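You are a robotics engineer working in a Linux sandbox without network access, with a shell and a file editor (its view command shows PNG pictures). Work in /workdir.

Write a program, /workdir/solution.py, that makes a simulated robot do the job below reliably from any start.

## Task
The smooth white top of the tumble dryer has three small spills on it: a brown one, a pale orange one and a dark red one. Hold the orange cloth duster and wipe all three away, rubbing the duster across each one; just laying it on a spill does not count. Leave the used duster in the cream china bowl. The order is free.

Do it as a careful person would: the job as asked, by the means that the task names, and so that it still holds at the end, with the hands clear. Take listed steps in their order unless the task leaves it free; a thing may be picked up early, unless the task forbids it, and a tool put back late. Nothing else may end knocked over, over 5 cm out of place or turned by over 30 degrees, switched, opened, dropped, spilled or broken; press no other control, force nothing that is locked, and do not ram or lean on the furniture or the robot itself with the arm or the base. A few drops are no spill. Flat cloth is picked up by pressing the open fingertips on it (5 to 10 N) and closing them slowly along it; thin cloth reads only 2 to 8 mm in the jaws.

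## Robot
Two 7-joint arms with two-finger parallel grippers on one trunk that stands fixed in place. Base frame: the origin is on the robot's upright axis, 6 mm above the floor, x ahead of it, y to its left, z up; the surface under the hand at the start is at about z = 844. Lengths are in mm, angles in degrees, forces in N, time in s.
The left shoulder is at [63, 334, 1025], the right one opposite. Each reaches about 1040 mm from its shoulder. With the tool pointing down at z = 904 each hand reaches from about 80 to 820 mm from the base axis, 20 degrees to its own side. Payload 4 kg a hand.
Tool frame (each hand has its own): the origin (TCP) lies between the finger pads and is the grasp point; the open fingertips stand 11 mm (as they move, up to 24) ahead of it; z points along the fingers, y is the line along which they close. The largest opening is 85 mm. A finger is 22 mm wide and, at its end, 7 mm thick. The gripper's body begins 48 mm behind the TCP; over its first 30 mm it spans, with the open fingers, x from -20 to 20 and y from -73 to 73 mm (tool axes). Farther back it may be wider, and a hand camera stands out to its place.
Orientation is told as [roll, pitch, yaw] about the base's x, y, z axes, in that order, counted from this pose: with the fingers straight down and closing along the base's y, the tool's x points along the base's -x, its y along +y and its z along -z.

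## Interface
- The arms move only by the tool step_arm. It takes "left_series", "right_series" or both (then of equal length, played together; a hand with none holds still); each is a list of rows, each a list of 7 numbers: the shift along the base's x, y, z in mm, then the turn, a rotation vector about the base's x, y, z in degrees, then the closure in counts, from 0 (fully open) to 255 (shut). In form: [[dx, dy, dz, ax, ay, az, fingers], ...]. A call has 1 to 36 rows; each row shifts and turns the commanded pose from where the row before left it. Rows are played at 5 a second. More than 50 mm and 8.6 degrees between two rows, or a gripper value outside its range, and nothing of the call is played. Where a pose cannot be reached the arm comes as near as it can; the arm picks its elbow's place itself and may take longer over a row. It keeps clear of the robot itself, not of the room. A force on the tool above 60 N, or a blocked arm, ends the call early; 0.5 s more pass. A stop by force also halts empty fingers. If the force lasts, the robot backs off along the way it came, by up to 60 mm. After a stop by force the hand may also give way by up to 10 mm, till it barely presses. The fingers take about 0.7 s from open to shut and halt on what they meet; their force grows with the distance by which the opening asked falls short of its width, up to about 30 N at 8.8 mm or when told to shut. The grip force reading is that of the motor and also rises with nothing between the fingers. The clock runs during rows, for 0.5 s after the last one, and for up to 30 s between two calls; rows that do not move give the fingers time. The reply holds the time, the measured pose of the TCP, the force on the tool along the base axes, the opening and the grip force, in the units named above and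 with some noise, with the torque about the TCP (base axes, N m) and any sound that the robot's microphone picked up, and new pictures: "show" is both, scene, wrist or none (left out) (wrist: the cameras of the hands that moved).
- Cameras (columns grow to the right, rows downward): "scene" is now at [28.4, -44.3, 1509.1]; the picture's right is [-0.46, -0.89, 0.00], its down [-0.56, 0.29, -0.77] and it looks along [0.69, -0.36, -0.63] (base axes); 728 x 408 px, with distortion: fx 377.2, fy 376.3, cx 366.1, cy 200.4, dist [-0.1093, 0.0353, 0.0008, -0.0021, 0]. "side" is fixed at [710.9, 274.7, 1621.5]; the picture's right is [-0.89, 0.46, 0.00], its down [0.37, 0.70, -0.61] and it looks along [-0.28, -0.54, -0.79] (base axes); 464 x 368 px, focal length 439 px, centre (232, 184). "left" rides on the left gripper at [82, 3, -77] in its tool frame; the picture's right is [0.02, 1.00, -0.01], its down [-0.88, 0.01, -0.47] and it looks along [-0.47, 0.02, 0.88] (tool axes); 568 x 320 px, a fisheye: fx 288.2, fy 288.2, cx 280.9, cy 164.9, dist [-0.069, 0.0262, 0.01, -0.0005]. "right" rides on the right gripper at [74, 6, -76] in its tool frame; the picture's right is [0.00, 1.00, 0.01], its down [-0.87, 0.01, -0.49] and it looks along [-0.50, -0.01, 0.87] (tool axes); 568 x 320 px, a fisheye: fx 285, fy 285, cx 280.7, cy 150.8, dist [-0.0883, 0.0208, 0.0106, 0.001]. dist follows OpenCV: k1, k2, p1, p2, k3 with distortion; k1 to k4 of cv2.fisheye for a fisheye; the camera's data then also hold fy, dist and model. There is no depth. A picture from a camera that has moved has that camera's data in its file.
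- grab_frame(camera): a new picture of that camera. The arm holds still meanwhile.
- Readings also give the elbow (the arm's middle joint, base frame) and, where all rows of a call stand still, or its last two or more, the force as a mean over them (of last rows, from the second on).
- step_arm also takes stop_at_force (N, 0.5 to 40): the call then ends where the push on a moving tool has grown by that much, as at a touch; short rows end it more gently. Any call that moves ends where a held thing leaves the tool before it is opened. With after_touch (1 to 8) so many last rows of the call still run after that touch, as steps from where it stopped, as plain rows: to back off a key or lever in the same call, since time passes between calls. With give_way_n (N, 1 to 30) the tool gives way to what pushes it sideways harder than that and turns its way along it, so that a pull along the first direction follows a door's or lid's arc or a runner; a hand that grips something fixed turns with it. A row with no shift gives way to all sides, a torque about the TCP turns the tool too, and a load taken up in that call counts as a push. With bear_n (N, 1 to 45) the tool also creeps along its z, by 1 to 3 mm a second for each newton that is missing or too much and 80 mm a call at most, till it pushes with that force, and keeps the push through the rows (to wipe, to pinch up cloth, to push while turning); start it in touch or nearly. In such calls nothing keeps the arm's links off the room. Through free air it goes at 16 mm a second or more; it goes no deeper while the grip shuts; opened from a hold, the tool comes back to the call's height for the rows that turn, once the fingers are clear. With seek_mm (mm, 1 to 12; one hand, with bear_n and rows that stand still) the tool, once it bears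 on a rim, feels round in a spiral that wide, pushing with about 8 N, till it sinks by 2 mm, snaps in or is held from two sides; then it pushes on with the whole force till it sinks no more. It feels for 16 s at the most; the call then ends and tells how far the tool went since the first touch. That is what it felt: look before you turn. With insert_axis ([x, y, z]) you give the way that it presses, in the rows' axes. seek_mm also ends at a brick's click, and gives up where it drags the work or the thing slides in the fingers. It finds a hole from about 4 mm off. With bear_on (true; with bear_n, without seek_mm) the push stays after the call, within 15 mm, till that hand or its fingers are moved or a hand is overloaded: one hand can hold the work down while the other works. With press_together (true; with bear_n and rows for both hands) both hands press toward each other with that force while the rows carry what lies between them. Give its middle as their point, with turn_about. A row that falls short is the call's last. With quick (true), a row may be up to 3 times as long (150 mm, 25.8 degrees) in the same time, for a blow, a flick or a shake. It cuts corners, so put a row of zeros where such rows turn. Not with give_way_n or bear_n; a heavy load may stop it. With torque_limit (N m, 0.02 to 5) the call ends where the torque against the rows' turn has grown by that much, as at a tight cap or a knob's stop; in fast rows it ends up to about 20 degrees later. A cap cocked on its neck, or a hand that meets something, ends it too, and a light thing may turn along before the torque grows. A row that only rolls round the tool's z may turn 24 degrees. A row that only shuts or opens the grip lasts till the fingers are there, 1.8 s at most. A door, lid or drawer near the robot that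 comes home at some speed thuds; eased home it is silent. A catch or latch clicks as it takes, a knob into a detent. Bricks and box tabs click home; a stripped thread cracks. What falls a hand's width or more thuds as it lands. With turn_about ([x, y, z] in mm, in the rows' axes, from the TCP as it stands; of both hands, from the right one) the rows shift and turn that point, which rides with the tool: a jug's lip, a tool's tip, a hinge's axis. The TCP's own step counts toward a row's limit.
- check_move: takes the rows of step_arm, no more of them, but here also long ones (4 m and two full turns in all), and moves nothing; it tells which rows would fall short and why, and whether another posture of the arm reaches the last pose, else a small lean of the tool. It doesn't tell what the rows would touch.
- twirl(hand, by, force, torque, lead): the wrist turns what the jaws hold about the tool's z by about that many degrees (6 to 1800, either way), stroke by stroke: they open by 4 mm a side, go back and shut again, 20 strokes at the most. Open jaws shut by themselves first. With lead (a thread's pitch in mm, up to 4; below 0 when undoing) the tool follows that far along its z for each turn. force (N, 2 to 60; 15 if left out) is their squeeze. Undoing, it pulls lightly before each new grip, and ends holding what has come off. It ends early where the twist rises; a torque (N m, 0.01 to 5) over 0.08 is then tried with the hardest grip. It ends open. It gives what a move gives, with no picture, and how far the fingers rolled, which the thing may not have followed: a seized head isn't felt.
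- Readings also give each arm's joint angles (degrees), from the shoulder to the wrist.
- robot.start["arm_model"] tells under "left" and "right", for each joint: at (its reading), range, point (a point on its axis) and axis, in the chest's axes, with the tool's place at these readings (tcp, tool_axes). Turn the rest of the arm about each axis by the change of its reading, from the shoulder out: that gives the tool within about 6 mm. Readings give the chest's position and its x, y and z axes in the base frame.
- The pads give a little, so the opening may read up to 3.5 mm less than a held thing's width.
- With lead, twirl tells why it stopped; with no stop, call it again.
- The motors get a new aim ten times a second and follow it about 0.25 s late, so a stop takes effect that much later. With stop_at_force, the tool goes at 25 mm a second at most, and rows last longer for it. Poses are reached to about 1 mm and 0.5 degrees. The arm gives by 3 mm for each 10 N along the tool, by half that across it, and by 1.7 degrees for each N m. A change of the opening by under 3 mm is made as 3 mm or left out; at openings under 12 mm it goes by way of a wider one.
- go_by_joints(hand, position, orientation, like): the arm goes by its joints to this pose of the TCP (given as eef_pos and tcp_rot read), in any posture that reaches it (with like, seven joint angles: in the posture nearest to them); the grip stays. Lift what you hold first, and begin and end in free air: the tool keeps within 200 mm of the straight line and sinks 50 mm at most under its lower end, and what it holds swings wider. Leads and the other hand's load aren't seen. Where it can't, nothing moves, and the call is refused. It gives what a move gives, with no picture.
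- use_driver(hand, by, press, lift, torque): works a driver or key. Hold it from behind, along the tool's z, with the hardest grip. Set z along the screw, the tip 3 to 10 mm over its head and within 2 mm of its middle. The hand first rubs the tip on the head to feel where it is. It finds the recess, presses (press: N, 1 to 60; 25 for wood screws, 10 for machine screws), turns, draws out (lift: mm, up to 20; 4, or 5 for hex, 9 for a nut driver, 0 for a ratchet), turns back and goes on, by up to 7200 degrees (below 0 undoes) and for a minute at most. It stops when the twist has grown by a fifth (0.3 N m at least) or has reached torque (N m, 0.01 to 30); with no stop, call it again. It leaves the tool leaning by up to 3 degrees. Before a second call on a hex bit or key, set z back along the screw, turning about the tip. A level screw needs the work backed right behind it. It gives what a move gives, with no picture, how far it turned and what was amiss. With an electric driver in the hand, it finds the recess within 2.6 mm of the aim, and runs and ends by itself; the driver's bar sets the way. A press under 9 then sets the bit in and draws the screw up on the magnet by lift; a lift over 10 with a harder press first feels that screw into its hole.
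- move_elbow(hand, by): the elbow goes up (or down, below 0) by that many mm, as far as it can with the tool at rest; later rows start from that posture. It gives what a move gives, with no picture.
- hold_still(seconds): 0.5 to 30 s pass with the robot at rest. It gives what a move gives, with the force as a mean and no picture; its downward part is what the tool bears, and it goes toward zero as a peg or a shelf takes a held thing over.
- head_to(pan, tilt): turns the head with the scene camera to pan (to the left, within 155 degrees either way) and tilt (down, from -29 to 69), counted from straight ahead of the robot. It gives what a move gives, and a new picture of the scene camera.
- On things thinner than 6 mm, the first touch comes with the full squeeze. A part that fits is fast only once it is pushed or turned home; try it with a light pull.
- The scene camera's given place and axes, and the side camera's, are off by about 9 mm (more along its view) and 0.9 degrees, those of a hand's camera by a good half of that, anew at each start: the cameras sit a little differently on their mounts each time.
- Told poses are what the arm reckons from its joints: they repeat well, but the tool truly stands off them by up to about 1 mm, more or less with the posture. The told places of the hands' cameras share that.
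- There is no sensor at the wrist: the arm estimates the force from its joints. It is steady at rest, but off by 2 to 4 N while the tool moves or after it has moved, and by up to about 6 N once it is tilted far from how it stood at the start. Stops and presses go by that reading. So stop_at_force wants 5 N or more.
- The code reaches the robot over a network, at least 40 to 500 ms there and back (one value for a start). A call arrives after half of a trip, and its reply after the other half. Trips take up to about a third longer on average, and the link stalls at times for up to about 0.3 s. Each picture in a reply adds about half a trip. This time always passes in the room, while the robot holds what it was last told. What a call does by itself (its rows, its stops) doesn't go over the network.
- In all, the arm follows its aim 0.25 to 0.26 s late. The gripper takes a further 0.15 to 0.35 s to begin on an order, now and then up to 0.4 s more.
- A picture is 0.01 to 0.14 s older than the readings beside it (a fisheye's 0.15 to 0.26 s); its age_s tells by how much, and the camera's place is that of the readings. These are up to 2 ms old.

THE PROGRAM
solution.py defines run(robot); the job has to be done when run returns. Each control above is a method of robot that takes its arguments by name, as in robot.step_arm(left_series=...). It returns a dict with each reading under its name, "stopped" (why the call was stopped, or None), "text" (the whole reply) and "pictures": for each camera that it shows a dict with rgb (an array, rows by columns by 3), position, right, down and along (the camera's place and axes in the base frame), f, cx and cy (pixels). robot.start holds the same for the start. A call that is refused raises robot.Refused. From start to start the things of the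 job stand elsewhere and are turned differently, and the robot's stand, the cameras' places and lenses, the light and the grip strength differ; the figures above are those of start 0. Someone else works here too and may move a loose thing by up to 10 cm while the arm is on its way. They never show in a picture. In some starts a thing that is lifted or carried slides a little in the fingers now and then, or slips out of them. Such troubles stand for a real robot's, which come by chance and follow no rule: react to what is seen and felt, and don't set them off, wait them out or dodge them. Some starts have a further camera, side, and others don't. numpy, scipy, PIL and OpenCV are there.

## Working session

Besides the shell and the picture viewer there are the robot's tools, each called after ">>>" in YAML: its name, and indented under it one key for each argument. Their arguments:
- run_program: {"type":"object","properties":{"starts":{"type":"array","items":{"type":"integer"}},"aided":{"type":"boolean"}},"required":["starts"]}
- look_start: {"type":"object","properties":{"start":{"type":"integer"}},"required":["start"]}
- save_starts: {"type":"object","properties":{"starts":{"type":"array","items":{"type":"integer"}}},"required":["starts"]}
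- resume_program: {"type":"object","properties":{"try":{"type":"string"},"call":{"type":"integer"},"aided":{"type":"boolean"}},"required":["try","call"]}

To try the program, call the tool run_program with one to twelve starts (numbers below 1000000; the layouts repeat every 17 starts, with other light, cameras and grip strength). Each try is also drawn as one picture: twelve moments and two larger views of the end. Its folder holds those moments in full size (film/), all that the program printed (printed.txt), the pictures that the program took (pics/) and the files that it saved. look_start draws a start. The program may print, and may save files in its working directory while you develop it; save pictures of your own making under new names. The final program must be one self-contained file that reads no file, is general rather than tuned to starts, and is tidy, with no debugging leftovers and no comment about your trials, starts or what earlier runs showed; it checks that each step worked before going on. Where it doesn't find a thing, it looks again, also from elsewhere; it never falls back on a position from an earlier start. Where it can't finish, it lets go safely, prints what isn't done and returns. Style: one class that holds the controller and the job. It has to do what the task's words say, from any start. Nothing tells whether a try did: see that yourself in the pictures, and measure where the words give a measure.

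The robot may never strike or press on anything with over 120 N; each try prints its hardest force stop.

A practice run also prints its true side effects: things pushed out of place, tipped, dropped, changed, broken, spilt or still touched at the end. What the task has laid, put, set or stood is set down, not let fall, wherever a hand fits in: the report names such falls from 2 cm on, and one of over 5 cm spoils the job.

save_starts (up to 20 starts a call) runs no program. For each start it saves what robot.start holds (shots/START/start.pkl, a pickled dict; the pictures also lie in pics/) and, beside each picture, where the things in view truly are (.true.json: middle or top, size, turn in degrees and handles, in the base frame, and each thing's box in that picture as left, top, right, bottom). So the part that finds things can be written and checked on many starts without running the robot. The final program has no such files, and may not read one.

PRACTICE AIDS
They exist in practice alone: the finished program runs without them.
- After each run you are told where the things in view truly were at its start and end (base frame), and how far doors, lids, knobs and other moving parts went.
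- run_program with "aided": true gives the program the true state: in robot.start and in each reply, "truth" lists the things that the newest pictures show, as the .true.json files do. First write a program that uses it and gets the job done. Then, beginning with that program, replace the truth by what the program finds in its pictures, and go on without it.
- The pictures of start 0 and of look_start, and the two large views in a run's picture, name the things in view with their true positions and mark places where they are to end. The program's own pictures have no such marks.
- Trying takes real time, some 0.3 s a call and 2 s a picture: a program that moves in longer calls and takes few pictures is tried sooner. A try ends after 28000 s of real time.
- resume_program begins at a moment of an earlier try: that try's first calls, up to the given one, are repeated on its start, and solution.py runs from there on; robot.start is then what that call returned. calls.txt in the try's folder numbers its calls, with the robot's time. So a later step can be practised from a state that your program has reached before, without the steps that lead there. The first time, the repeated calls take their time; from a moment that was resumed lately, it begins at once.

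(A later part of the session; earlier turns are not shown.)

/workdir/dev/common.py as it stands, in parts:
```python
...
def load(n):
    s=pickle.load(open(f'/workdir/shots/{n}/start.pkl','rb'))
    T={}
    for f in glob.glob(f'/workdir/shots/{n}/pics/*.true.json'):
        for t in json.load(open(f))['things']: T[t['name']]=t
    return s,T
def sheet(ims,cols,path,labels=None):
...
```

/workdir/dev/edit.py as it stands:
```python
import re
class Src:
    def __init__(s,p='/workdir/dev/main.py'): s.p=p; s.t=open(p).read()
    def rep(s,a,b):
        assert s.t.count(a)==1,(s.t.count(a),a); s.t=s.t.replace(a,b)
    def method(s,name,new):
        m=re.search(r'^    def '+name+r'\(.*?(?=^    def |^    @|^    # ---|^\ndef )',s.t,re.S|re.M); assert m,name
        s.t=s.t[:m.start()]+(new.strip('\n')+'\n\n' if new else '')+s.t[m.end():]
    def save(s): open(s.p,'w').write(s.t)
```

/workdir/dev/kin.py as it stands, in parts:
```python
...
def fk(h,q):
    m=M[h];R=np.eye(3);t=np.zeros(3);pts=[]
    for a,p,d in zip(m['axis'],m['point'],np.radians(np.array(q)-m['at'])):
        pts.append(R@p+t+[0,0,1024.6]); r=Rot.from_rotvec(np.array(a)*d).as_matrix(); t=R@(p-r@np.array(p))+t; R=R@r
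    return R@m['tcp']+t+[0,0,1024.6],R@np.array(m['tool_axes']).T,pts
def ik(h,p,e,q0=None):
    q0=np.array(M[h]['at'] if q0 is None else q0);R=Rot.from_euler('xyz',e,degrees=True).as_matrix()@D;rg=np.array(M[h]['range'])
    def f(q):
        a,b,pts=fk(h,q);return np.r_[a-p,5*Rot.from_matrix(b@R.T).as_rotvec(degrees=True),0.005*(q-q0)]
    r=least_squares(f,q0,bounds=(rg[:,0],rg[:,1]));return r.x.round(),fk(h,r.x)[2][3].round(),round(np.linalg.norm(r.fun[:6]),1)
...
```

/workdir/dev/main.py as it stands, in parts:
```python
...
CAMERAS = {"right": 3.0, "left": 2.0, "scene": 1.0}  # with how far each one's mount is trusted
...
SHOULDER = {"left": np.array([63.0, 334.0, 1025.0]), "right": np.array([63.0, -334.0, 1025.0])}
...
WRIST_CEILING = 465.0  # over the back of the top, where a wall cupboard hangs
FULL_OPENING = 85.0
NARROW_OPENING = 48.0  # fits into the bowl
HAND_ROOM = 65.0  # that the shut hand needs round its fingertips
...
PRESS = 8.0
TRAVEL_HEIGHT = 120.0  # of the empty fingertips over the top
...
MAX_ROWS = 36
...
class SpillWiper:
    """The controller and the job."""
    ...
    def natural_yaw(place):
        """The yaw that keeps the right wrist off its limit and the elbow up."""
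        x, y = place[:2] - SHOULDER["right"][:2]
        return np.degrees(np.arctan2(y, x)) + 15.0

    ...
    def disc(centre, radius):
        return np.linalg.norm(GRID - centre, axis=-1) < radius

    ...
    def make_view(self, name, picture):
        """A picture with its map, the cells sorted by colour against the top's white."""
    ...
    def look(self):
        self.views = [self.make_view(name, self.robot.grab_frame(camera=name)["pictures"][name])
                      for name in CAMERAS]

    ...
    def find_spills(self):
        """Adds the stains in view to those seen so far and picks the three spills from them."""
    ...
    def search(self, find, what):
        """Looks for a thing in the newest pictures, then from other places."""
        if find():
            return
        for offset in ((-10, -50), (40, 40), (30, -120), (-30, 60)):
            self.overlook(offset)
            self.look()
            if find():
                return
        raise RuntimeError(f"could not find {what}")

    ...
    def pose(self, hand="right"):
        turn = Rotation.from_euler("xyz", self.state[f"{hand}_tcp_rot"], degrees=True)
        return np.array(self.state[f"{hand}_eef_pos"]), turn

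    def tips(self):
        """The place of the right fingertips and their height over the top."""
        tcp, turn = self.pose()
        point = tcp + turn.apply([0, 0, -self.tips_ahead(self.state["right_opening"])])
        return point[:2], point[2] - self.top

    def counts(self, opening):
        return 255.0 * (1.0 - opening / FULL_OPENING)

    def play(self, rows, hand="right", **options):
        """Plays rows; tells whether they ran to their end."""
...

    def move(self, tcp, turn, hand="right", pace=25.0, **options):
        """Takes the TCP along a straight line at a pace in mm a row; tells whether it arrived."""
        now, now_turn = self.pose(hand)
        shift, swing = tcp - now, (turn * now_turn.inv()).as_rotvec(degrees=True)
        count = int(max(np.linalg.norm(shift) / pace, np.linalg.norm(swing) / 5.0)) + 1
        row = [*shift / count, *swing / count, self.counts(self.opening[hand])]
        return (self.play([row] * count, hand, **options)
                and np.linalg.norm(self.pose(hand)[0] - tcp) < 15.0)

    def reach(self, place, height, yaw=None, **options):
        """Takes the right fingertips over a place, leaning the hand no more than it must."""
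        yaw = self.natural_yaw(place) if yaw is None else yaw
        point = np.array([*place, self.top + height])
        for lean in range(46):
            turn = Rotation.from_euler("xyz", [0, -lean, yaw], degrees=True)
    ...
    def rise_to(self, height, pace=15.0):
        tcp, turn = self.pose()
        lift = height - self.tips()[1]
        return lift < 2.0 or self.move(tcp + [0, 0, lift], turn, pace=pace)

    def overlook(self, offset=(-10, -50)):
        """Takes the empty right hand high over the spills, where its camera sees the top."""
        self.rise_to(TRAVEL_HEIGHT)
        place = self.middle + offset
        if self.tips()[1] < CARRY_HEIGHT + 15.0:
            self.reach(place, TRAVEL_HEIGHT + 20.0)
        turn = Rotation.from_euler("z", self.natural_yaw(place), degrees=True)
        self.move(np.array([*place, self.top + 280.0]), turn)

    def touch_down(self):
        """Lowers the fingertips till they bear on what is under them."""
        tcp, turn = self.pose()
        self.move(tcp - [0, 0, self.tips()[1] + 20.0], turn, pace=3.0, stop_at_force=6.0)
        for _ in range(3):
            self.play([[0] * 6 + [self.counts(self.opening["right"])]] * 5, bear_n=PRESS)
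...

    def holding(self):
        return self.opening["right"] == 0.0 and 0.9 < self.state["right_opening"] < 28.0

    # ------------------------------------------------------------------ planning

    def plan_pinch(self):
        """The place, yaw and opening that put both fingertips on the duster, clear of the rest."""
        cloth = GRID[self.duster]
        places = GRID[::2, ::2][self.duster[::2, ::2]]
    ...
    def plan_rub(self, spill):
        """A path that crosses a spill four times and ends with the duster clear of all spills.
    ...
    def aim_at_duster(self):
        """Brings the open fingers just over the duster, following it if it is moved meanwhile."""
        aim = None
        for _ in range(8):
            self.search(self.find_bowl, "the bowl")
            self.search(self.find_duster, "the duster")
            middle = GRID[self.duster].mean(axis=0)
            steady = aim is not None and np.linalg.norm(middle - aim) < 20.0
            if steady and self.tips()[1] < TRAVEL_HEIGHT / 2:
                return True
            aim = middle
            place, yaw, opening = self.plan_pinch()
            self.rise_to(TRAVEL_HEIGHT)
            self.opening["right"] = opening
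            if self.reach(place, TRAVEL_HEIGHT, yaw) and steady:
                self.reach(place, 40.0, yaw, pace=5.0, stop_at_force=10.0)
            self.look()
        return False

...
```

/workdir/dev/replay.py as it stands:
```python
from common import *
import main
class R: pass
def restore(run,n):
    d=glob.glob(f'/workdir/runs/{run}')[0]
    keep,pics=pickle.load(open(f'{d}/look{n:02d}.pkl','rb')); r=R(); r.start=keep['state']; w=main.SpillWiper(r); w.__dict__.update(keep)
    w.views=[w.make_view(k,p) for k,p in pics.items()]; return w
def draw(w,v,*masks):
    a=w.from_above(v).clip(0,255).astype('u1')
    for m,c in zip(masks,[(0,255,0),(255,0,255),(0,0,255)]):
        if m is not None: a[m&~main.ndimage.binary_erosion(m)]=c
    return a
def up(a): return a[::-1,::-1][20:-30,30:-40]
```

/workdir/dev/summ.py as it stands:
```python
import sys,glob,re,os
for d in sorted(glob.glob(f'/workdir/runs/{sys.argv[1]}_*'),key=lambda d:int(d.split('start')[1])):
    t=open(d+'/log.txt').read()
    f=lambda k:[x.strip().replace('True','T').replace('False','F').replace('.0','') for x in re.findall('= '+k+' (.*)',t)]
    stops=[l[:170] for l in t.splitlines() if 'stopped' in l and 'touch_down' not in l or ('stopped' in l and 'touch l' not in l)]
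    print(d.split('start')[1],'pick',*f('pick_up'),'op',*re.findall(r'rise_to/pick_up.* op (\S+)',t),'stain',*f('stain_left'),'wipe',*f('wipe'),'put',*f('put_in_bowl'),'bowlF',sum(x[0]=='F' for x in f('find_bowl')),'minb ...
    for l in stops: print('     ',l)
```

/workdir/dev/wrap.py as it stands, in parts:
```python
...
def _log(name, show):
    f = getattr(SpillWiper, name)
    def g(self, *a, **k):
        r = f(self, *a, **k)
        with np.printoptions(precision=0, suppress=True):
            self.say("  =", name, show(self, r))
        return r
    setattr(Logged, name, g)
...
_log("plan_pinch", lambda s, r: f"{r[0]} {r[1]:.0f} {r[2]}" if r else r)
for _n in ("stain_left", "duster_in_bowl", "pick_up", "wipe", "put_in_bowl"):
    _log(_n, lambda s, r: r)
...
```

```bash
cd /workdir/dev; python3 - <<'E'
from edit import Src
s=Src()
s.rep("FULL_OPENING = 85.0\n","ELBOW_IN = [55, 19, 68, 80, -16, 92, -148]  # a posture that keeps off the wall on the right\nFULL_OPENING = 85.0\n")
s.method("overlook",'''
    def overlook(self, offset=(-10, -50)):
        """Takes the right hand high over the spills, elbow in, where its camera sees the top."""
        self.rise_to(TRAVEL_HEIGHT)
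        place = self.middle + offset
        if self.tips()[1] < TRAVEL_HEIGHT + 30.0:
            self.reach(place, TRAVEL_HEIGHT + 20.0)
        tcp, yaw = np.array([*place, self.top + 280.0]), float(self.natural_yaw(place))
        try:
            self.state.update(self.robot.go_by_joints(
                hand="right", position=tcp.tolist(), orientation=[0.0, 0.0, yaw], like=ELBOW_IN))
        except self.robot.Refused:
            self.move(tcp, Rotation.from_euler("z", yaw, degrees=True))
''')
s.method("move",'''
    def move(self, tcp, turn, hand="right", pace=25.0, **options):
        """Takes the TCP along a straight line at a pace in mm a row; tells whether it arrived."""
        for _ in range(3):
            now, now_turn = self.pose(hand)
            shift, swing = tcp - now, (turn * now_turn.inv()).as_rotvec(degrees=True)
            count = int(max(np.linalg.norm(shift) / pace, np.linalg.norm(swing) / 5.0)) + 1
            row = [*shift / count, *swing / count, self.counts(self.opening[hand])]
            if self.play([row] * count, hand, **options):
                return np.linalg.norm(self.pose(hand)[0] - tcp) < 15.0
            if not self.only_slid():
                break
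        return False
''')
s.method("holding",'''
    def holding(self):
        return self.opening["right"] == 0.0 and 0.9 < self.state["right_opening"] < 28.0

    def only_slid(self):
        """Whether a call was stopped for a lost hold though cloth is still in the jaws."""
        return "left the tool" in self.state["stopped"] and self.holding()
''')
s.rep("""            if self.reach(place, TRAVEL_HEIGHT, yaw) and steady:
""","""            if not self.reach(place, TRAVEL_HEIGHT, yaw):
                break
            if steady:
""")
s.method("rub",'''
    def rub_rows(self, path):
        """The rows of one call that follow a path, the yaw kept near the natural one."""
        lengths = np.linalg.norm(np.diff(path, axis=0), axis=1)
        pace = 18.0
        while np.ceil(lengths / pace).sum() > MAX_ROWS:
            pace += 1.0
        yaw, rows = self.state["right_tcp_rot"][2], []
        for start, end, count in zip(path, path[1:], np.ceil(lengths / pace).astype(int)):
            for place in np.linspace(start, end, count + 1)[1:]:
                lag = self.natural_yaw(place) - yaw
                turn = np.clip(lag - np.clip(lag, -12.0, 5.0), -5.0, 5.0)
                yaw += turn
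                rows.append([*(end - start) / count, 0, 0, 0, turn, 255])
        return rows

    def rub(self, spill):
        """Rubs the duster across a spill in one unbroken move."""
        for _ in range(3):
            if self.play(self.rub_rows(self.plan_rub(spill)), bear_n=PRESS):
                return self.holding()
            if not self.only_slid():
                break
        return False
''')
s.save()
t=open('wrap.py').read()
t=t.replace('''for _n in ("stain_left"''','''_log("overlook", lambda s, r: f"{s.state['right_eef_pos']} el {s.state['right_elbow']} {s.state['right_joint angles']} {s.state['stopped']}")
for _n in ("stain_left"''')
open('wrap.py','w').write(t)
E
cat main.py wrap.py > ../solution.py; grep -h "left the tool" ../runs/*/log.txt | head -3 | cut -c1-250
```

```text
28 pick_up tips [554, -505, 4] [0, 0, -4] F [-2, 0, 1] op 73.9 el [363, -296, 1315] stopped in row 5 (right hand): the held thing left the tool; the commanded pose is now the measured one
33 pick_up tips [537, -596, 2] [0, 0, -9] F [-1, 1, 0] op 77.2 el [371, -361, 1307] stopped in row 3 (right hand): the held thing left the tool; the commanded pose is now the measured one
75 pick_up tips [533, -596, 4] [0, 0, -4] F [0, 1, 1] op 74.0 el [370, -359, 1308] stopped in row 5 (right hand): the held thing left the tool; the commanded pose is now the measured one
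```

>>> run_program:
  starts: [300301,113,24,101]

```text
start 300301: the program ran to its end; ended at 107 s after 55 calls; force stops 0; side effects: none; picture: runs/010_start300301/film.png
truly, at the start (base frame, mm): dusting cloth middle [555.0, -541.0, 859.0], its own corners [[478.0, -439.0, 859.0], [453.0, -614.0, 859.0], [628.0, -640.0, 859.0], [653.0, -465.0, 859.0]], 100% lying open; china bowl middle [739.0, -179.0, 891.0], turned -158.0 degrees; bottom left hardware drawers hardware drawer middle [176.0, -589.0, 1187.0], slid to 0.0 (shut 0.0, open 125.0); tumble dryer program dial middle [257.0, -322.0, 785.0], turned to 0.0 degrees (shut 0.0, open 315.0); bottom second hardware drawers hardware drawer middle [79.0, -585.0, 1187.0], slid to 0.0 (shut 0.0, open 125.0); third left hardware drawers hardware drawer middle [176.0, -589.0, 1260.0], slid to 0.0 (shut 0.0, open 125.0); tumble dryer power button middle [259.0, -477.0, 769.0], slid to -0.0 (shut 0.0, open 2.0); third second hardware drawers hardware drawer middle [79.0, -585.0, 1260.0], slid to 0.0 (shut 0.0, open 125.0); tumble dryer start button middle [255.0, -582.0, 769.0], slid to -0.0 (shut 0.0, open 2.0); second left hardware drawers hardware drawer middle [176.0, -589.0, 1333.0], slid to 0.0 (shut 0.0, open 125.0); bottom third hardware drawers hardware drawer middle [-18.0, -581.0, 1187.0], slid to 0.0 (shut 0.0, open 125.0); second second hardware drawers hardware drawer middle [79.0, -585.0, 1333.0], slid to 0.0 (shut 0.0, open 125.0); tumble dryer water tank middle [347.0, -142.0, 777.0], slid to 0.0 (shut 0.0, open 200.0); third third hardware drawers hardware drawer middle [-18.0, -581.0, 1260.0], slid to 0.0 (shut 0.0, open 125.0); top left hardware drawers hardware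 drawer middle [176.0, -589.0, 1406.0], slid to 0.0 (shut 0.0, open 125.0); bottom right hardware drawers hardware drawer middle [-115.0, -577.0, 1187.0], slid to 0.0 (shut 0.0, open 125.0)
truly, at the end (base frame, mm): dusting cloth middle [720.0, -183.0, 878.0], its own corners [[697.0, -163.0, 863.0], [687.0, -181.0, 870.0], [758.0, -150.0, 863.0], [729.0, -158.0, 863.0]], 24% lying open; china bowl middle [739.0, -179.0, 891.0], turned -158.0 degrees; bottom left hardware drawers hardware drawer middle [176.0, -589.0, 1187.0], slid to 0.0 (shut 0.0, open 125.0); third left hardware drawers hardware drawer middle [176.0, -589.0, 1260.0], slid to 0.0 (shut 0.0, open 125.0); tumble dryer program dial middle [257.0, -322.0, 785.0], turned to 0.0 degrees (shut 0.0, open 315.0); nail brush middle [770.0, -397.0, 875.0], turned -137.0 degrees; tumble dryer water tank middle [347.0, -142.0, 777.0], slid to 0.0 (shut 0.0, open 200.0); second left hardware drawers hardware drawer middle [176.0, -589.0, 1333.0], slid to 0.0 (shut 0.0, open 125.0)
truly, parts that move: bottom left hardware drawers hardware drawer slides from 0 (shut) to 125 (open) mm: 0 at the start, 0 to 0 on the way, 0 at the end; tumble dryer program dial turns from 0 (shut) to 315 (open) degrees: 0 at the start, 0 to 0 on the way, 0 at the end; bottom second hardware drawers hardware drawer slides from 0 (shut) to 125 (open) mm: 0 at the start, 0 to 0 on the way, 0 at the end; third left hardware drawers hardware drawer slides from 0 (shut) to 125 (open) mm: 0 at the start, 0 to 0 on the way, 0 at the end; tumble dryer power button slides from 0 (shut) to 2 (open) mm: -0 at the start, -0 to -0 on the way, -0 at the end; third second hardware drawers hardware drawer slides from 0 (shut) to 125 (open)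 mm: 0 at the start, 0 to 0 on the way, 0 at the end; tumble dryer start button slides from 0 (shut) to 2 (open) mm: -0 at the start, -0 to -0 on the way, -0 at the end; second left hardware drawers hardware drawer slides from 0 (shut) to 125 (open) mm: 0 at the start, 0 to 0 on the way, 0 at the end

start 113: the program ran to its end; ended at 123 s after 59 calls; force stops 0; side effects: none; picture: runs/010_start113/film.png
truly, at the start (base frame, mm): dusting cloth middle [596.0, -440.0, 841.0], its own corners [[505.0, -348.0, 841.0], [504.0, -525.0, 841.0], [681.0, -528.0, 841.0], [683.0, -351.0, 841.0]], 100% lying open; china bowl middle [766.0, -51.0, 878.0], turned -162.0 degrees; bottom left hardware drawers hardware drawer middle [226.0, -537.0, 1169.0], slid to 0.0 (shut 0.0, open 125.0); third left hardware drawers hardware drawer middle [226.0, -537.0, 1242.0], slid to 0.0 (shut 0.0, open 125.0); bottom second hardware drawers hardware drawer middle [129.0, -545.0, 1169.0], slid to 0.0 (shut 0.0, open 125.0); tumble dryer water tank middle [337.0, -71.0, 759.0], slid to 0.0 (shut 0.0, open 200.0); third second hardware drawers hardware drawer middle [129.0, -545.0, 1242.0], slid to 0.0 (shut 0.0, open 125.0); tumble dryer program dial middle [271.0, -261.0, 767.0], turned to 0.0 degrees (shut 0.0, open 315.0); second left hardware drawers hardware drawer middle [226.0, -537.0, 1315.0], slid to 0.0 (shut 0.0, open 125.0); tumble dryer power button middle [293.0, -415.0, 751.0], slid to -0.0 (shut 0.0, open 2.0); bottom third hardware drawers hardware drawer middle [33.0, -554.0, 1169.0], slid to 0.0 (shut 0.0, open 125.0); tumble dryer start button middle [303.0, -520.0, 751.0], slid to -0.0 (shut 0.0, open 2.0)
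truly, at the end (base frame, mm): dusting cloth middle [763.0, -35.0, 859.0], its own corners [[726.0, -58.0, 845.0], [757.0, -83.0, 847.0], [781.0, -8.0, 846.0], [772.0, -34.0, 845.0]], 25% lying open; china bowl middle [766.0, -51.0, 878.0], turned -162.0 degrees; bottom left hardware drawers hardware drawer middle [226.0, -537.0, 1169.0], slid to 0.0 (shut 0.0, open 125.0); third left hardware drawers hardware drawer middle [226.0, -537.0, 1242.0], slid to 0.0 (shut 0.0, open 125.0); tumble dryer program dial middle [271.0, -261.0, 767.0], turned to 0.0 degrees (shut 0.0, open 315.0); tumble dryer water tank middle [337.0, -71.0, 759.0], slid to 0.0 (shut 0.0, open 200.0); nail brush middle [780.0, -294.0, 857.0], turned -45.0 degrees; second left hardware drawers hardware drawer middle [226.0, -537.0, 1315.0], slid to 0.0 (shut 0.0, open 125.0)
truly, parts that move: bottom left hardware drawers hardware drawer slides from 0 (shut) to 125 (open) mm: 0 at the start, 0 to 0 on the way, 0 at the end; third left hardware drawers hardware drawer slides from 0 (shut) to 125 (open) mm: 0 at the start, 0 to 0 on the way, 0 at the end; bottom second hardware drawers hardware drawer slides from 0 (shut) to 125 (open) mm: 0 at the start, 0 to 0 on the way, 0 at the end; tumble dryer water tank slides from 0 (shut) to 200 (open) mm: 0 at the start, 0 to 0 on the way, 0 at the end; third second hardware drawers hardware drawer slides from 0 (shut) to 125 (open) mm: 0 at the start, 0 to 0 on the way, 0 at the end; tumble dryer program dial turns from 0 (shut) to 315 (open) degrees: 0 at the start, 0 to 0 on the way, 0 at the end; second left hardware drawers hardware drawer slides from 0 (shut) to 125 (open) mm: 0 at the start, 0 to 0 on the way, 0 at the end; tumble dryer power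 button slides from 0 (shut) to 2 (open) mm: -0 at the start, -0 to -0 on the way, -0 at the end

start 24: the program ran to its end; ended at 117 s after 65 calls; force stops 0; side effects: none; picture: runs/010_start24/film.png
truly, at the start (base frame, mm): dusting cloth middle [599.0, -499.0, 849.0], its own corners [[515.0, -403.0, 849.0], [502.0, -579.0, 849.0], [679.0, -593.0, 849.0], [692.0, -416.0, 849.0]], 100% lying open; china bowl middle [788.0, -160.0, 881.0], turned 73.0 degrees; bottom left hardware drawers hardware drawer middle [225.0, -573.0, 1177.0], slid to 0.0 (shut 0.0, open 125.0); third left hardware drawers hardware drawer middle [225.0, -573.0, 1250.0], slid to 0.0 (shut 0.0, open 125.0); third second hardware drawers hardware drawer middle [128.0, -576.0, 1250.0], slid to 0.0 (shut 0.0, open 125.0); second left hardware drawers hardware drawer middle [225.0, -573.0, 1323.0], slid to 0.0 (shut 0.0, open 125.0); bottom third hardware drawers hardware drawer middle [31.0, -579.0, 1177.0], slid to 0.0 (shut 0.0, open 125.0); second second hardware drawers hardware drawer middle [128.0, -576.0, 1323.0], slid to 0.0 (shut 0.0, open 125.0); top left hardware drawers hardware drawer middle [225.0, -573.0, 1396.0], slid to 0.0 (shut 0.0, open 125.0); tumble dryer program dial middle [286.0, -302.0, 774.0], turned to 0.0 degrees (shut 0.0, open 315.0); top second hardware drawers hardware drawer middle [128.0, -576.0, 1396.0], slid to 0.0 (shut 0.0, open 125.0); second third hardware drawers hardware drawer middle [31.0, -579.0, 1323.0], slid to 0.0 (shut 0.0, open 125.0); tumble dryer water tank middle [363.0, -116.0, 766.0], slid to 0.0 (shut 0.0, open 200.0)
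truly, at the end (base frame, mm): dusting cloth middle [783.0, -162.0, 869.0], its own corners [[750.0, -195.0, 853.0], [812.0, -196.0, 852.0], [800.0, -168.0, 854.0], [812.0, -117.0, 852.0]], 29% lying open; china bowl middle [788.0, -160.0, 881.0], turned 73.0 degrees; nail brush middle [732.0, -365.0, 865.0], turned -106.0 degrees; bottom left hardware drawers hardware drawer middle [225.0, -573.0, 1177.0], slid to 0.0 (shut 0.0, open 125.0); tumble dryer program dial middle [286.0, -302.0, 774.0], turned to 0.0 degrees (shut 0.0, open 315.0); third left hardware drawers hardware drawer middle [225.0, -573.0, 1250.0], slid to 0.0 (shut 0.0, open 125.0); tumble dryer water tank middle [363.0, -116.0, 766.0], slid to 0.0 (shut 0.0, open 200.0); second left hardware drawers hardware drawer middle [225.0, -573.0, 1323.0], slid to 0.0 (shut 0.0, open 125.0)
truly, parts that move: bottom left hardware drawers hardware drawer slides from 0 (shut) to 125 (open) mm: 0 at the start, 0 to 0 on the way, 0 at the end; third left hardware drawers hardware drawer slides from 0 (shut) to 125 (open) mm: 0 at the start, 0 to 0 on the way, 0 at the end; third second hardware drawers hardware drawer slides from 0 (shut) to 125 (open) mm: 0 at the start, 0 to 0 on the way, 0 at the end; second left hardware drawers hardware drawer slides from 0 (shut) to 125 (open) mm: 0 at the start, 0 to 0 on the way, 0 at the end; bottom third hardware drawers hardware drawer slides from 0 (shut) to 125 (open) mm: 0 at the start, 0 to 0 on the way, 0 at the end; second second hardware drawers hardware drawer slides from 0 (shut) to 125 (open) mm: 0 at the start, 0 to 0 on the way, 0 at the end; top left hardware drawers hardware drawer slides from 0 (shut) to 125 (open) mm: 0 at the start, 0 to 0 on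 the way, 0 at the end; tumble dryer program dial turns from 0 (shut) to 315 (open) degrees: 0 at the start, 0 to 0 on the way, 0 at the end

start 101: the program ran to its end; ended at 107 s after 56 calls; force stops 0; side effects: none; picture: runs/010_start101/film.png
truly, at the start (base frame, mm): dusting cloth middle [591.0, -534.0, 853.0], its own corners [[507.0, -437.0, 853.0], [493.0, -614.0, 853.0], [670.0, -629.0, 853.0], [684.0, -452.0, 853.0]], 100% lying open; china bowl middle [655.0, -162.0, 889.0], turned 82.0 degrees; bottom left hardware drawers hardware drawer middle [215.0, -606.0, 1181.0], slid to 0.0 (shut 0.0, open 125.0); third left hardware drawers hardware drawer middle [215.0, -606.0, 1254.0], slid to 0.0 (shut 0.0, open 125.0); second left hardware drawers hardware drawer middle [215.0, -606.0, 1327.0], slid to 0.0 (shut 0.0, open 125.0); bottom second hardware drawers hardware drawer middle [118.0, -608.0, 1181.0], slid to 0.0 (shut 0.0, open 125.0); third second hardware drawers hardware drawer middle [118.0, -608.0, 1254.0], slid to 0.0 (shut 0.0, open 125.0); tumble dryer water tank middle [358.0, -149.0, 770.0], slid to 0.0 (shut 0.0, open 200.0); tumble dryer program dial middle [279.0, -334.0, 778.0], turned to 0.0 degrees (shut 0.0, open 315.0)
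truly, at the end (base frame, mm): dusting cloth middle [661.0, -162.0, 867.0], its own corners [[602.0, -163.0, 864.0], [686.0, -204.0, 857.0], [689.0, -122.0, 857.0], [668.0, -148.0, 857.0]], 28% lying open; china bowl middle [655.0, -162.0, 889.0], turned 82.0 degrees; nail brush middle [739.0, -369.0, 869.0], turned -142.0 degrees; bottom left hardware drawers hardware drawer middle [215.0, -606.0, 1181.0], slid to 0.0 (shut 0.0, open 125.0); third left hardware drawers hardware drawer middle [215.0, -606.0, 1254.0], slid to 0.0 (shut 0.0, open 125.0); tumble dryer program dial middle [279.0, -334.0, 778.0], turned to 0.0 degrees (shut 0.0, open 315.0); tumble dryer water tank middle [358.0, -149.0, 770.0], slid to 0.0 (shut 0.0, open 200.0); second left hardware drawers hardware drawer middle [215.0, -606.0, 1327.0], slid to 0.0 (shut 0.0, open 125.0)
truly, parts that move: bottom left hardware drawers hardware drawer slides from 0 (shut) to 125 (open) mm: 0 at the start, 0 to 0 on the way, 0 at the end; third left hardware drawers hardware drawer slides from 0 (shut) to 125 (open) mm: 0 at the start, 0 to 0 on the way, 0 at the end; second left hardware drawers hardware drawer slides from 0 (shut) to 125 (open) mm: 0 at the start, 0 to 0 on the way, 0 at the end; bottom second hardware drawers hardware drawer slides from 0 (shut) to 125 (open) mm: 0 at the start, 0 to 0 on the way, 0 at the end; third second hardware drawers hardware drawer slides from 0 (shut) to 125 (open) mm: 0 at the start, 0 to 0 on the way, 0 at the end; tumble dryer water tank slides from 0 (shut) to 200 (open) mm: 0 at the start, 0 to 0 on the way, 0 at the end; tumble dryer program dial turns from 0 (shut) to 315 (open) degrees: 0 at the start, 0 to 0 on the way, 0 at the end; second second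 hardware drawers hardware drawer slides from 0 (shut) to 125 (open) mm: 0 at the start, 0 to 0 on the way, 0 at the end
```

```bash
cd /workdir; python3 dev/summ.py 010; grep -h "= overlook" runs/010*/log.txt | cut -c1-170; grep -h "pinch/pick" runs/010*/log.txt | cut -c1-120; for s in 24 113; do echo; grep -A22 "= wipe" runs/010_start$s/log.txt | cut -c1-140; done
```

```text
24 pick F F T op 10.8 stain 0 0 0 wipe T put T bowlF 0 minbowl 56.0 
      8   = overlook [321.4, -370.7, 1162.3] el [2.9, -280.1, 1439.0] [-45.5, -10.2, -12.4, 96.4, -19.4, 92.9, -142.6] stopped (right hand): the arm was blocked; the commanded 
      11 reach/aim_at_duster tips [332, -370, 303] [13, -11, 4] F [0, -1, -1] op 85.2 el [8, -285, 1440] stopped in row 2 (right hand): the arm was blocked; the commanded pose 
      13   = overlook [338.1, -368.6, 1163.6] el [8.0, -294.2, 1441.0] [-39.1, -8.5, -9.2, 95.2, -19.0, 91.2, -143.7] stopped (right hand): the arm was blocked (forearm on some
      16 reach/aim_at_duster tips [351, -370, 301] [13, -12, 6] F [0, 2, -1] op 85.2 el [17, -302, 1442] stopped in row 2 (right hand): the arm was blocked; the commanded pose 
      18   = overlook [361.7, -372.6, 1158.0] el [27.9, -318.0, 1444.0] [-29.4, -4.6, -2.1, 93.3, -18.7, 89.8, -143.8] stopped (right hand): the arm was blocked; the commanded 
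101 pick T op 2.5 stain 0 0 0 wipe T put T bowlF 0 minbowl 56.0 
      30 pinch/pick_up tips [598, -535, 3] [0, 0, -6] F [0, 0, 1] op 77.1 el [411, -293, 1254] stopped in row 5 (right hand): the held thing left the tool; the commanded pose i
113 pick T op 2.0 stain 0 0 1620 0 wipe T put T bowlF 0 minbowl 51.0 
      108 reach/put_in_bowl tips [768, -42, 19] [0, -16, 37] F [-2, -1, 5] op 2.0 el [385, -140, 1213] stopped in row 20 (right hand): touch li
300301 pick T op 2.9 stain 0 0 0 wipe T put T bowlF 0 minbowl 51.0 
9   = overlook [478.9, -323.8, 1124.0] el [190.0, -202.2, 1404.0] [47.8, 24.8, 75.7, 77.1, -24.0, 95.8, -139.7] None
107   = overlook [477.2, -325.2, 1132.3] el [184.0, -217.1, 1411.2] [45.6, 22.6, 71.0, 75.7, -21.7, 96.2, -142.1] None
16   = overlook [329.3, -225.1, 1123.8] el [52.0, -375.0, 1442.9] [70.4, -6.7, 43.7, 96.8, 4.6, 87.9, -170.0] None
123   = overlook [452.8, -235.5, 1121.1] el [137.9, -220.1, 1424.1] [58.5, 17.8, 64.0, 80.4, -16.0, 91.4, -146.9] None
8   = overlook [321.4, -370.7, 1162.3] el [2.9, -280.1, 1439.0] [-45.5, -10.2, -12.4, 96.4, -19.4, 92.9, -142.6] stopped (right hand): the arm was blocked; the commanded 
13   = overlook [338.1, -368.6, 1163.6] el [8.0, -294.2, 1441.0] [-39.1, -8.5, -9.2, 95.2, -19.0, 91.2, -143.7] stopped (right hand): the arm was blocked (forearm on some
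18   = overlook [361.7, -372.6, 1158.0] el [27.9, -318.0, 1444.0] [-29.4, -4.6, -2.1, 93.3, -18.7, 89.8, -143.8] stopped (right hand): the arm was blocked; the commanded 
117   = overlook [484.1, -286.4, 1128.4] el [182.9, -202.1, 1406.2] [49.3, 24.1, 70.4, 74.7, -22.7, 96.3, -141.7] None
11   = overlook [459.9, -331.6, 1124.1] el [166.9, -220.0, 1416.9] [49.5, 20.5, 74.0, 80.4, -19.9, 93.6, -142.6] None
107   = overlook [456.6, -331.1, 1138.5] el [161.8, -222.9, 1419.1] [50.3, 19.7, 74.8, 78.6, -19.3, 95.6, -142.9] None
30 pinch/pick_up tips [598, -535, 3] [0, 0, -6] F [0, 0, 1] op 77.1 el [411, -293, 1254] stopped in row 5 (right hand): 
40 pinch/pick_up tips [599, -535, 6] [0, -1, -6] F [0, 0, 7] op 2.9 el [406, -294, 1261] 
45 pinch/pick_up tips [589, -431, 1] [0, 0, 5] F [1, 1, 6] op 2.0 el [366, -245, 1301] 
46 pinch/pick_up tips [610, -496, 2] [0, 0, -7] F [0, 0, 7] op 11.2 el [344, -408, 1325] 
37 pinch/pick_up tips [576, -553, 1] [-1, 0, -4] F [0, -2, 6] op 2.9 el [395, -306, 1278] 

79   = wipe True
84 reach/carry_to_bowl tips [470, -311, 172] [0, 0, 18] F [-1, 1, -1] op 10.8 el [167, -296, 1430] 
90 reach/carry_to_bowl tips [779, -156, 175] [0, -30, 29] F [0, 1, 0] op 10.8 el [323, -257, 1345] 
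90 look 9
90   = find_bowl True [ 777. -155.] 81.0 70.0 [15. 46. 56.]
94 reach/carry_to_bowl tips [778, -156, 111] [0, -17, 29] F [-1, 0, -1] op 10.8 el [379, -238, 1283] 
94 look 10
94   = find_bowl True [ 780. -156.] 81.0 70.0 [54. 47. 56.]
101 reach/put_in_bowl tips [780, -155, 14] [0, -12, 29] F [1, -1, 1] op 11.2 el [408, -224, 1236] 
103 let_go/put_in_bowl tips [779, -155, 16] [0, -12, 29] F [-1, 1, 0] op 48.0 el [409, -223, 1234] 
105 rise_to/let_go tips [779, -155, 76] [0, -12, 29] F [0, 0, -1] op 48.0 el [406, -230, 1243] 
107 let_go/put_in_bowl tips [777, -156, 85] [0, -12, 29] F [0, -1, -1] op 85.2 el [406, -231, 1243] 
108 rise_to/let_go tips [778, -156, 119] [0, -12, 29] F [-1, -1, -1] op 85.2 el [410, -237, 1238] 
108 look 11
108   = find_bowl True [ 780. -156.] 77.0 70.0 [72. 59. 63.]
108   = duster_in_bowl True
108   = put_in_bowl True
114 reach/overlook tips [484, -287, 141] [0, 0, 22] F [-1, 2, -1] op 85.2 el [190, -280, 1422] 
117   = overlook [484.1, -286.4, 1128.4] el [182.9, -202.1, 1406.2] [49.3, 24.1, 70.4, 74.7, -22.7, 96.3, -141.7] None
117 look 12

87   = wipe True
92 reach/carry_to_bowl tips [460, -263, 171] [0, 0, 25] F [0, 1, 0] op 2.0 el [159, -223, 1420] 
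98 reach/carry_to_bowl tips [758, -57, 174] [0, -30, 37] F [0, -2, 2] op 2.0 el [309, -165, 1321] 
98 look 8
98   = find_bowl True [764. -50.] 73.0 20.0 [42. 40. 51.]
101 reach/carry_to_bowl tips [764, -51, 111] [0, -20, 37] F [1, -1, 2] op 2.0 el [360, -155, 1262] 
101 look 9
101   = find_bowl True [768. -44.] 73.0 20.0 [52. 27. 24.]
108 reach/put_in_bowl tips [768, -42, 19] [0, -16, 37] F [-2, -1, 5] op 2.0 el [385, -140, 1213] stopped in row 20 (right hand): touch li
110 let_go/put_in_bowl tips [767, -44, 21] [0, -16, 37] F [1, 0, -1] op 48.0 el [386, -140, 1212] 
112 rise_to/let_go tips [767, -44, 77] [0, -16, 37] F [0, 0, 1] op 48.0 el [386, -154, 1224] 
114 let_go/put_in_bowl tips [765, -45, 85] [0, -16, 37] F [0, 0, 2] op 85.2 el [386, -153, 1224] 
116 rise_to/let_go tips [765, -45, 121] [0, -16, 37] F [0, -1, 0] op 85.2 el [391, -165, 1225] 
116 look 10
116   = find_bowl True [766. -50.] 73.0 20.0 [68. 46. 54.]
116   = duster_in_bowl True
116   = put_in_bowl True
121 reach/overlook tips [452, -235, 139] [0, 0, 29] F [1, 0, 0] op 85.2 el [160, -211, 1416] 
123   = overlook [452.8, -235.5, 1121.1] el [137.9, -220.1, 1424.1] [58.5, 17.8, 64.0, 80.4, -16.0, 91.4, -146.9] None
123 look 11
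```

```bash
cd /workdir/dev; grep -h "= overlook" ../runs/010_start24/log.txt | sed -n 2p | cut -c110-; cat > t_tuck.py <<'E'
from kin import *
import main,re
P={};H={}
for d in sorted(glob.glob('/workdir/runs/00[568]_*')):
    m=re.search(r'overlook/survey tips (\[.*?\])',open(d+'/log.txt').read()); P[int(d.split('start')[1])%17]=np.array([*eval(m[1])[:2],1124.])
starts={}
for n in sorted(map(int,os.listdir('/workdir/shots'))):
    s,T=load(n); starts[n]=s
    for k in T:
        if ' left hardware' in k: H[n%17]=np.array(T[k]['handles'][0][:2])
like=np.array(main.ELBOW_IN,float)
def gap(q,n):
    pts=fk('right',q)[2]; L=np.vstack([np.linspace(pts[1],pts[3],8)[2:],np.linspace(pts[3],pts[5],8),np.linspace(pts[5],fk('right',q)[0],6)[:4]])
    h=H[n%17]; return np.hypot(np.maximum(L[:,0]-h[0]-55,0),np.maximum(L[:,1]-h[1],0)).min()
for step in (999,35,20):
    out=[]
    for n,s in starts.items():
        p=P[n%17]; yaw=main.SpillWiper.natural_yaw(p); q0=np.array(s['right_joint angles']); p0=np.array(s['right_eef_pos'])
        N=int(np.abs(like-q0).max()/step)+1; Q=[q0]
        for a in np.linspace(0,1,N+1)[1:]:
            Q+=list(np.linspace(Q[-1],ik('right',p0+a*(p-p0),[0,0,a*yaw],q0+a*(like-q0))[0],20//N+3)[1:])
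        out.append((round(min(gap(q,n) for q in Q)),round(gap(q0,n)),n,N))
    print(step,sorted(out)[:9])
E
python3 t_tuck.py; grep -n "look\|stain_left\|rub" ../runs/010_start113/log.txt | cut -c1-100; python3 - <<'E'
from replay import *
ims=[]
for n in (6,7):
    w=restore('010_start113',n); ims+=[up(draw(w,v,sum(w.disc(s['centre'],s['radius']+10) for s in w.spills.values())>0)) for v in w.views]
sheet(ims,3,'/workdir/view/a113.png')
E
```

```text
7] stopped (right hand): the arm was blocked (forearm on something outside); the commanded pose is now the measured one
999 [(9, 112, 113, 1), (29, 117, 24, 1), (46, 46, 112, 1), (54, 54, 3, 1), (54, 54, 31, 1), (54, 121, 300301, 1), (56, 56, 7, 1), (63, 63, 2, 1), (70, 70, 1, 1)]
35 [(46, 46, 112, 2), (54, 54, 3, 2), (54, 54, 31, 3), (56, 56, 7, 2), (63, 63, 2, 2), (70, 70, 1, 2), (71, 71, 16, 2), (72, 72, 0, 2), (78, 78, 107, 2)]
20 [(46, 46, 112, 3), (54, 54, 3, 3), (54, 54, 31, 4), (56, 56, 7, 3), (63, 63, 2, 3), (70, 70, 1, 4), (71, 71, 16, 4), (72, 72, 0, 3), (78, 78, 107, 4)]
3:16   = overlook [329.3, -225.1, 1123.8] el [52.0, -375.0, 1442.9] [70.4, -6.7, 43.7, 96.8, 4.6, 87
4:16 look 1
10:22 look 2
16:29 look 3
26:57 rub/wipe tips [590, -419, 1] [0, 0, 18] F [-3, 4, 9] op 2.0 el [359, -253, 1311] 
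27:57 look 4
28:57   = stain_left 0.0
31:67 rub/wipe tips [539, -381, 1] [0, 0, 22] F [-2, 2, 8] op 2.0 el [319, -229, 1341] 
32:67 look 5
33:67   = stain_left 0.0
36:77 rub/wipe tips [460, -258, 1] [0, 0, 38] F [0, 3, 8] op 2.0 el [232, -187, 1381] 
37:77 look 6
38:77   = stain_left 1620.0
41:87 rub/wipe tips [461, -261, 1] [0, 0, 37] F [-1, 4, 8] op 2.0 el [232, -189, 1382] 
42:87 look 7
43:87   = stain_left 0.0
49:98 look 8
52:101 look 9
59:116 look 10
63:121 reach/overlook tips [452, -235, 139] [0, 0, 29] F [1, 0, 0] op 85.2 el [160, -211, 1416] 
64:123   = overlook [452.8, -235.5, 1121.1] el [137.9, -220.1, 1424.1] [58.5, 17.8, 64.0, 80.4, -16.
65:123 look 11
```

View /workdir/view/a113.png

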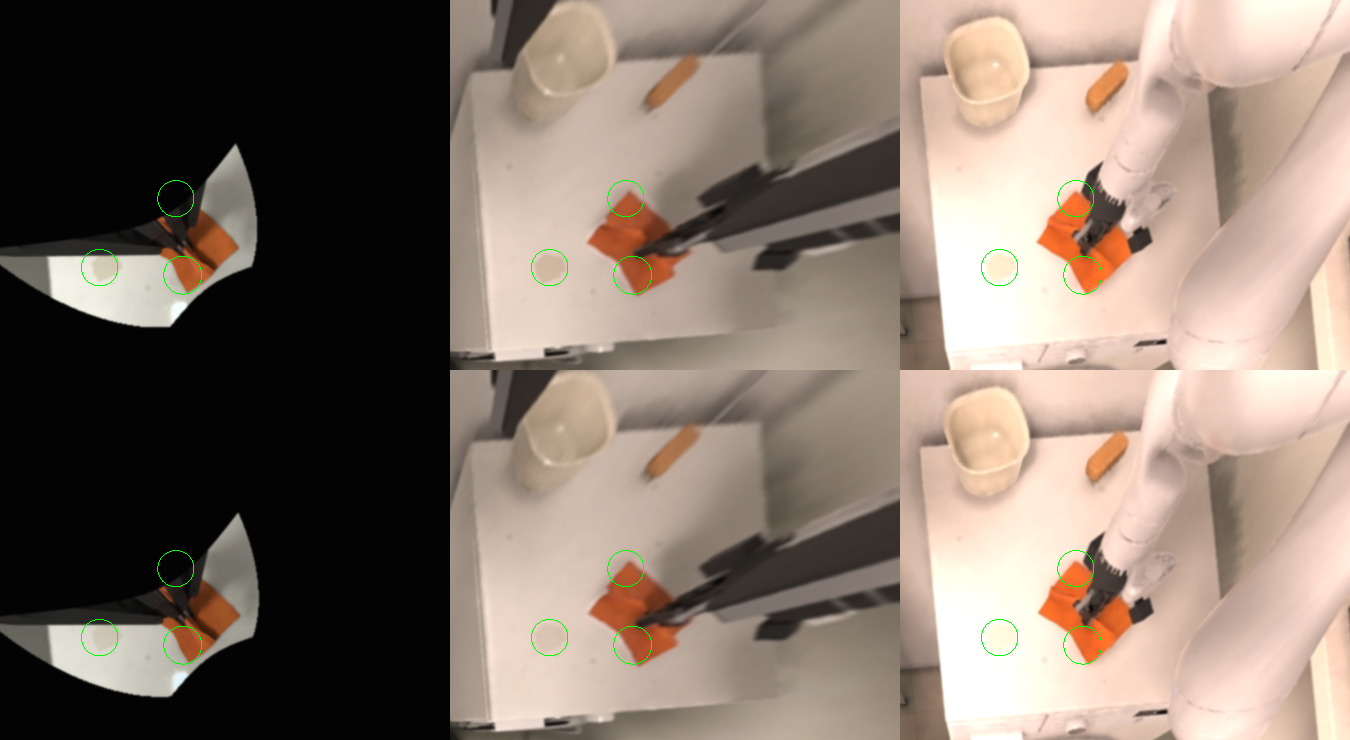

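```bash
cd /workdir/dev; python3 - <<'E'
from edit import Src
s=Src()
s.method("overlook",'''
    def move_elbow_in(self, tcp, yaw):
        """Takes the right hand to an upright pose and its elbow in; short steps keep it straight."""
        start = [np.array(self.state[f"right_{key}"])
                 for key in ("eef_pos", "tcp_rot", "joint angles")]
        goal = (tcp, [0.0, 0.0, yaw], ELBOW_IN)
        steps = int(np.abs(ELBOW_IN - start[2]).max() / 25.0) + 1
        try:
            for position, orientation, like in zip(*(np.linspace(a, b, steps + 1)[1:].tolist()
                                                     for a, b in zip(start, goal))):
                self.state.update(self.robot.go_by_joints(
                    hand="right", position=position, orientation=orientation, like=like))
                if self.state["stopped"]:
                    break
        except self.robot.Refused:
            self.move(tcp, Rotation.from_euler("z", yaw, degrees=True))

    def overlook(self, offset=VIEWPOINTS[0]):
        """Takes the right hand high over the spills, where its camera sees the top."""
        self.rise_to(TRAVEL_HEIGHT)
        place = self.middle + offset
        if self.tips()[1] < TRAVEL_HEIGHT + 30.0:
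            self.reach(place, TRAVEL_HEIGHT + 20.0)
        self.move_elbow_in(np.array([*place, self.top + 280.0]), self.natural_yaw(place))
''')
s.rep("for offset in ((-10, -50), (40, 40), (30, -120), (-30, 60)):","for offset in VIEWPOINTS:")
s.rep("MAX_ROWS = 36\n","VIEWPOINTS = ((-10, -50), (40, 40), (30, -120), (-30, 60))  # from the middle of the spills\nMAX_ROWS = 36\n")
s.rep("""        self.middle = np.mean([self.pose(hand)[0][:2] for hand in SHOULDER], axis=0)
""","""        self.middle = np.array([EASY_REACH, np.mean([self.pose(hand)[0][1] for hand in SHOULDER])])
""")
s.rep("WRIST_BEHIND =","EASY_REACH = 460.0  # ahead of the trunk\nWRIST_BEHIND =")
s.method("survey",'''
    def point_cameras(self):
        """Points the head and both hands at the middle of the work, and looks."""
        watch = np.array([*self.middle + [-10.0, 350.0], self.top + 350.0])
        self.move(watch, Rotation.from_euler("xyz", [-5, -18, -45], degrees=True), "left")
        head = self.robot.start["pictures"]["scene"]["position"]
        x, y, z = [*self.middle + [80.0, -30.0], self.top] - head
        self.state.update(self.robot.head_to(
            pan=float(np.degrees(np.arctan2(y, x))),
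            tilt=float(np.degrees(np.arctan2(-z, np.hypot(x, y))))))
        self.overlook()
        self.look()

    def survey(self):
        """Finds the spills and leaves all cameras pointed at them."""
        self.views = [self.make_view(name, self.state["pictures"][name]) for name in CAMERAS]
        between_hands = self.middle
        if not self.find_spills():
            self.middle = between_hands
            self.point_cameras()
            self.search(self.find_spills, "the three spills")
        self.point_cameras()
        self.search(self.find_spills, "the three spills")
''')
s.save()
E
cat main.py wrap.py > ../solution.py; cat t_start.py; sed -n 1,6p ../runs/010_start113/log.txt | cut -c1-200
```

```text
from common import *
import main, time, sys
class R: pass
for n in map(int,sys.argv[1:]) if len(sys.argv)>1 else range(34):
    s,T=load(n); r=R(); r.start=s; w=main.SpillWiper(r); w.camera_shift['side']=np.zeros(3)
    w.views=[w.make_view(c,s['pictures'][c]) for c in main.CAMERAS]
    m=w.match_spills(); c=np.array(T['dusting cloth']['centre'])
    out=f'{n} '+' '.join(f"{k[0]}{len(g)}{(g[0]['centre']-c[:2]).round().astype(int)}" for k,g in m.items())
    w.middle=np.mean([g[0]['centre'] for g in m.values()],0); w.top=c[2]-1
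    b=np.array(T['china bowl']['centre'][:2])
    for cam in ('left','scene','side'):
        if cam not in s['pictures']: continue
        v=w.make_view(cam,s['pictures'][cam]); t=time.time(); sc,sh=w.rim_scores(v); t=time.time()-t
        near=w.disc(b,45); i=np.unravel_index(np.where(near,sc,0).argmax(),sc.shape)
        out+=f' | {sc[i]:.2f}/{sc[~near].max():.2f} {(main.GRID[i]-b).round().astype(int)}'
    print(out)
print(t)
0   = find_spills False top 844 brown [421. -82.] r27 pale orange [ 405. -248.] r28 dark red [ 554. -241.] r27 shifts [-4. -8.  0.] [ -6. -14.   0.]
7 survey tips [303, -346, 216] [-5, -18, -45] F [0, 1, 0] op 85.2 el [234, 539, 1347] 
16   = overlook [329.3, -225.1, 1123.8] el [52.0, -375.0, 1442.9] [70.4, -6.7, 43.7, 96.8, 4.6, 87.9, -170.0] None
16 look 1
16   = find_spills True top 844 brown [422. -81.] r27 pale orange [ 407. -245.] r29 dark red [ 559. -232.] r27 shifts [ -7. -10.   0.] [  1. -12.   0.]
16   = find_bowl True [751. -57.] 73.0 20.0 [ 9. 51. 66.]
```

```bash
cd /workdir/dev; python3 - <<'E'
from edit import Src
s=Src()
s.rep("""        self.middle = np.array([EASY_REACH, np.mean([self.pose(hand)[0][1] for hand in SHOULDER])])
""","""        self.middle = np.mean([self.pose(hand)[0][:2] for hand in SHOULDER], axis=0)
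        self.middle[0] = max(self.middle[0], EASY_REACH)
""")
s.rep("EASY_REACH = 460.0  # ahead of the trunk","EASY_REACH = 440.0  # ahead of the trunk; nearer, the arms fold up")
s.save()
E
cat main.py wrap.py > ../solution.py; cat > t_start.py <<'E'
from common import *
import main,re
class R: pass
K={}
for d in sorted(glob.glob('/workdir/runs/00[568]_*')):
    l=[l for l in open(d+'/log.txt') if 'find_spills True' in l][-1]
    K[int(d.split('start')[1])%17]=np.array([[float(x) for x in m.split()] for m in re.findall(r'\[(.*?)\]',l)[:3]])
ok=[];no=[]
for n in sorted(map(int,os.listdir('/workdir/shots'))):
    s,T=load(n); r=R(); r.start=s; w=main.SpillWiper(r)
    w.views=[w.make_view(c,s['pictures'][c]) for c in main.CAMERAS]
    f=w.find_spills()
    e=round(np.linalg.norm([v['centre'] for v in w.spills.values()]-K[n%17],axis=1).max()) if w.spills else None
    (ok if f else no).append((n,e,[len(x) for x in w.stains]))
print('not found',no); print('worst',sorted(ok,key=lambda o:-o[1])[:4]); print('extra',[o for o in ok if len(o[2])>3])
E
python3 t_start.py
```

```text
not found [(30, 24, [2, 3, 1]), (113, 18, [3, 2, 1])]
worst [(6, 18, [2, 3, 2]), (28, 16, [2, 3, 3]), (107, 16, [3, 2, 2]), (112, 16, [3, 3, 3])]
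extra []
```

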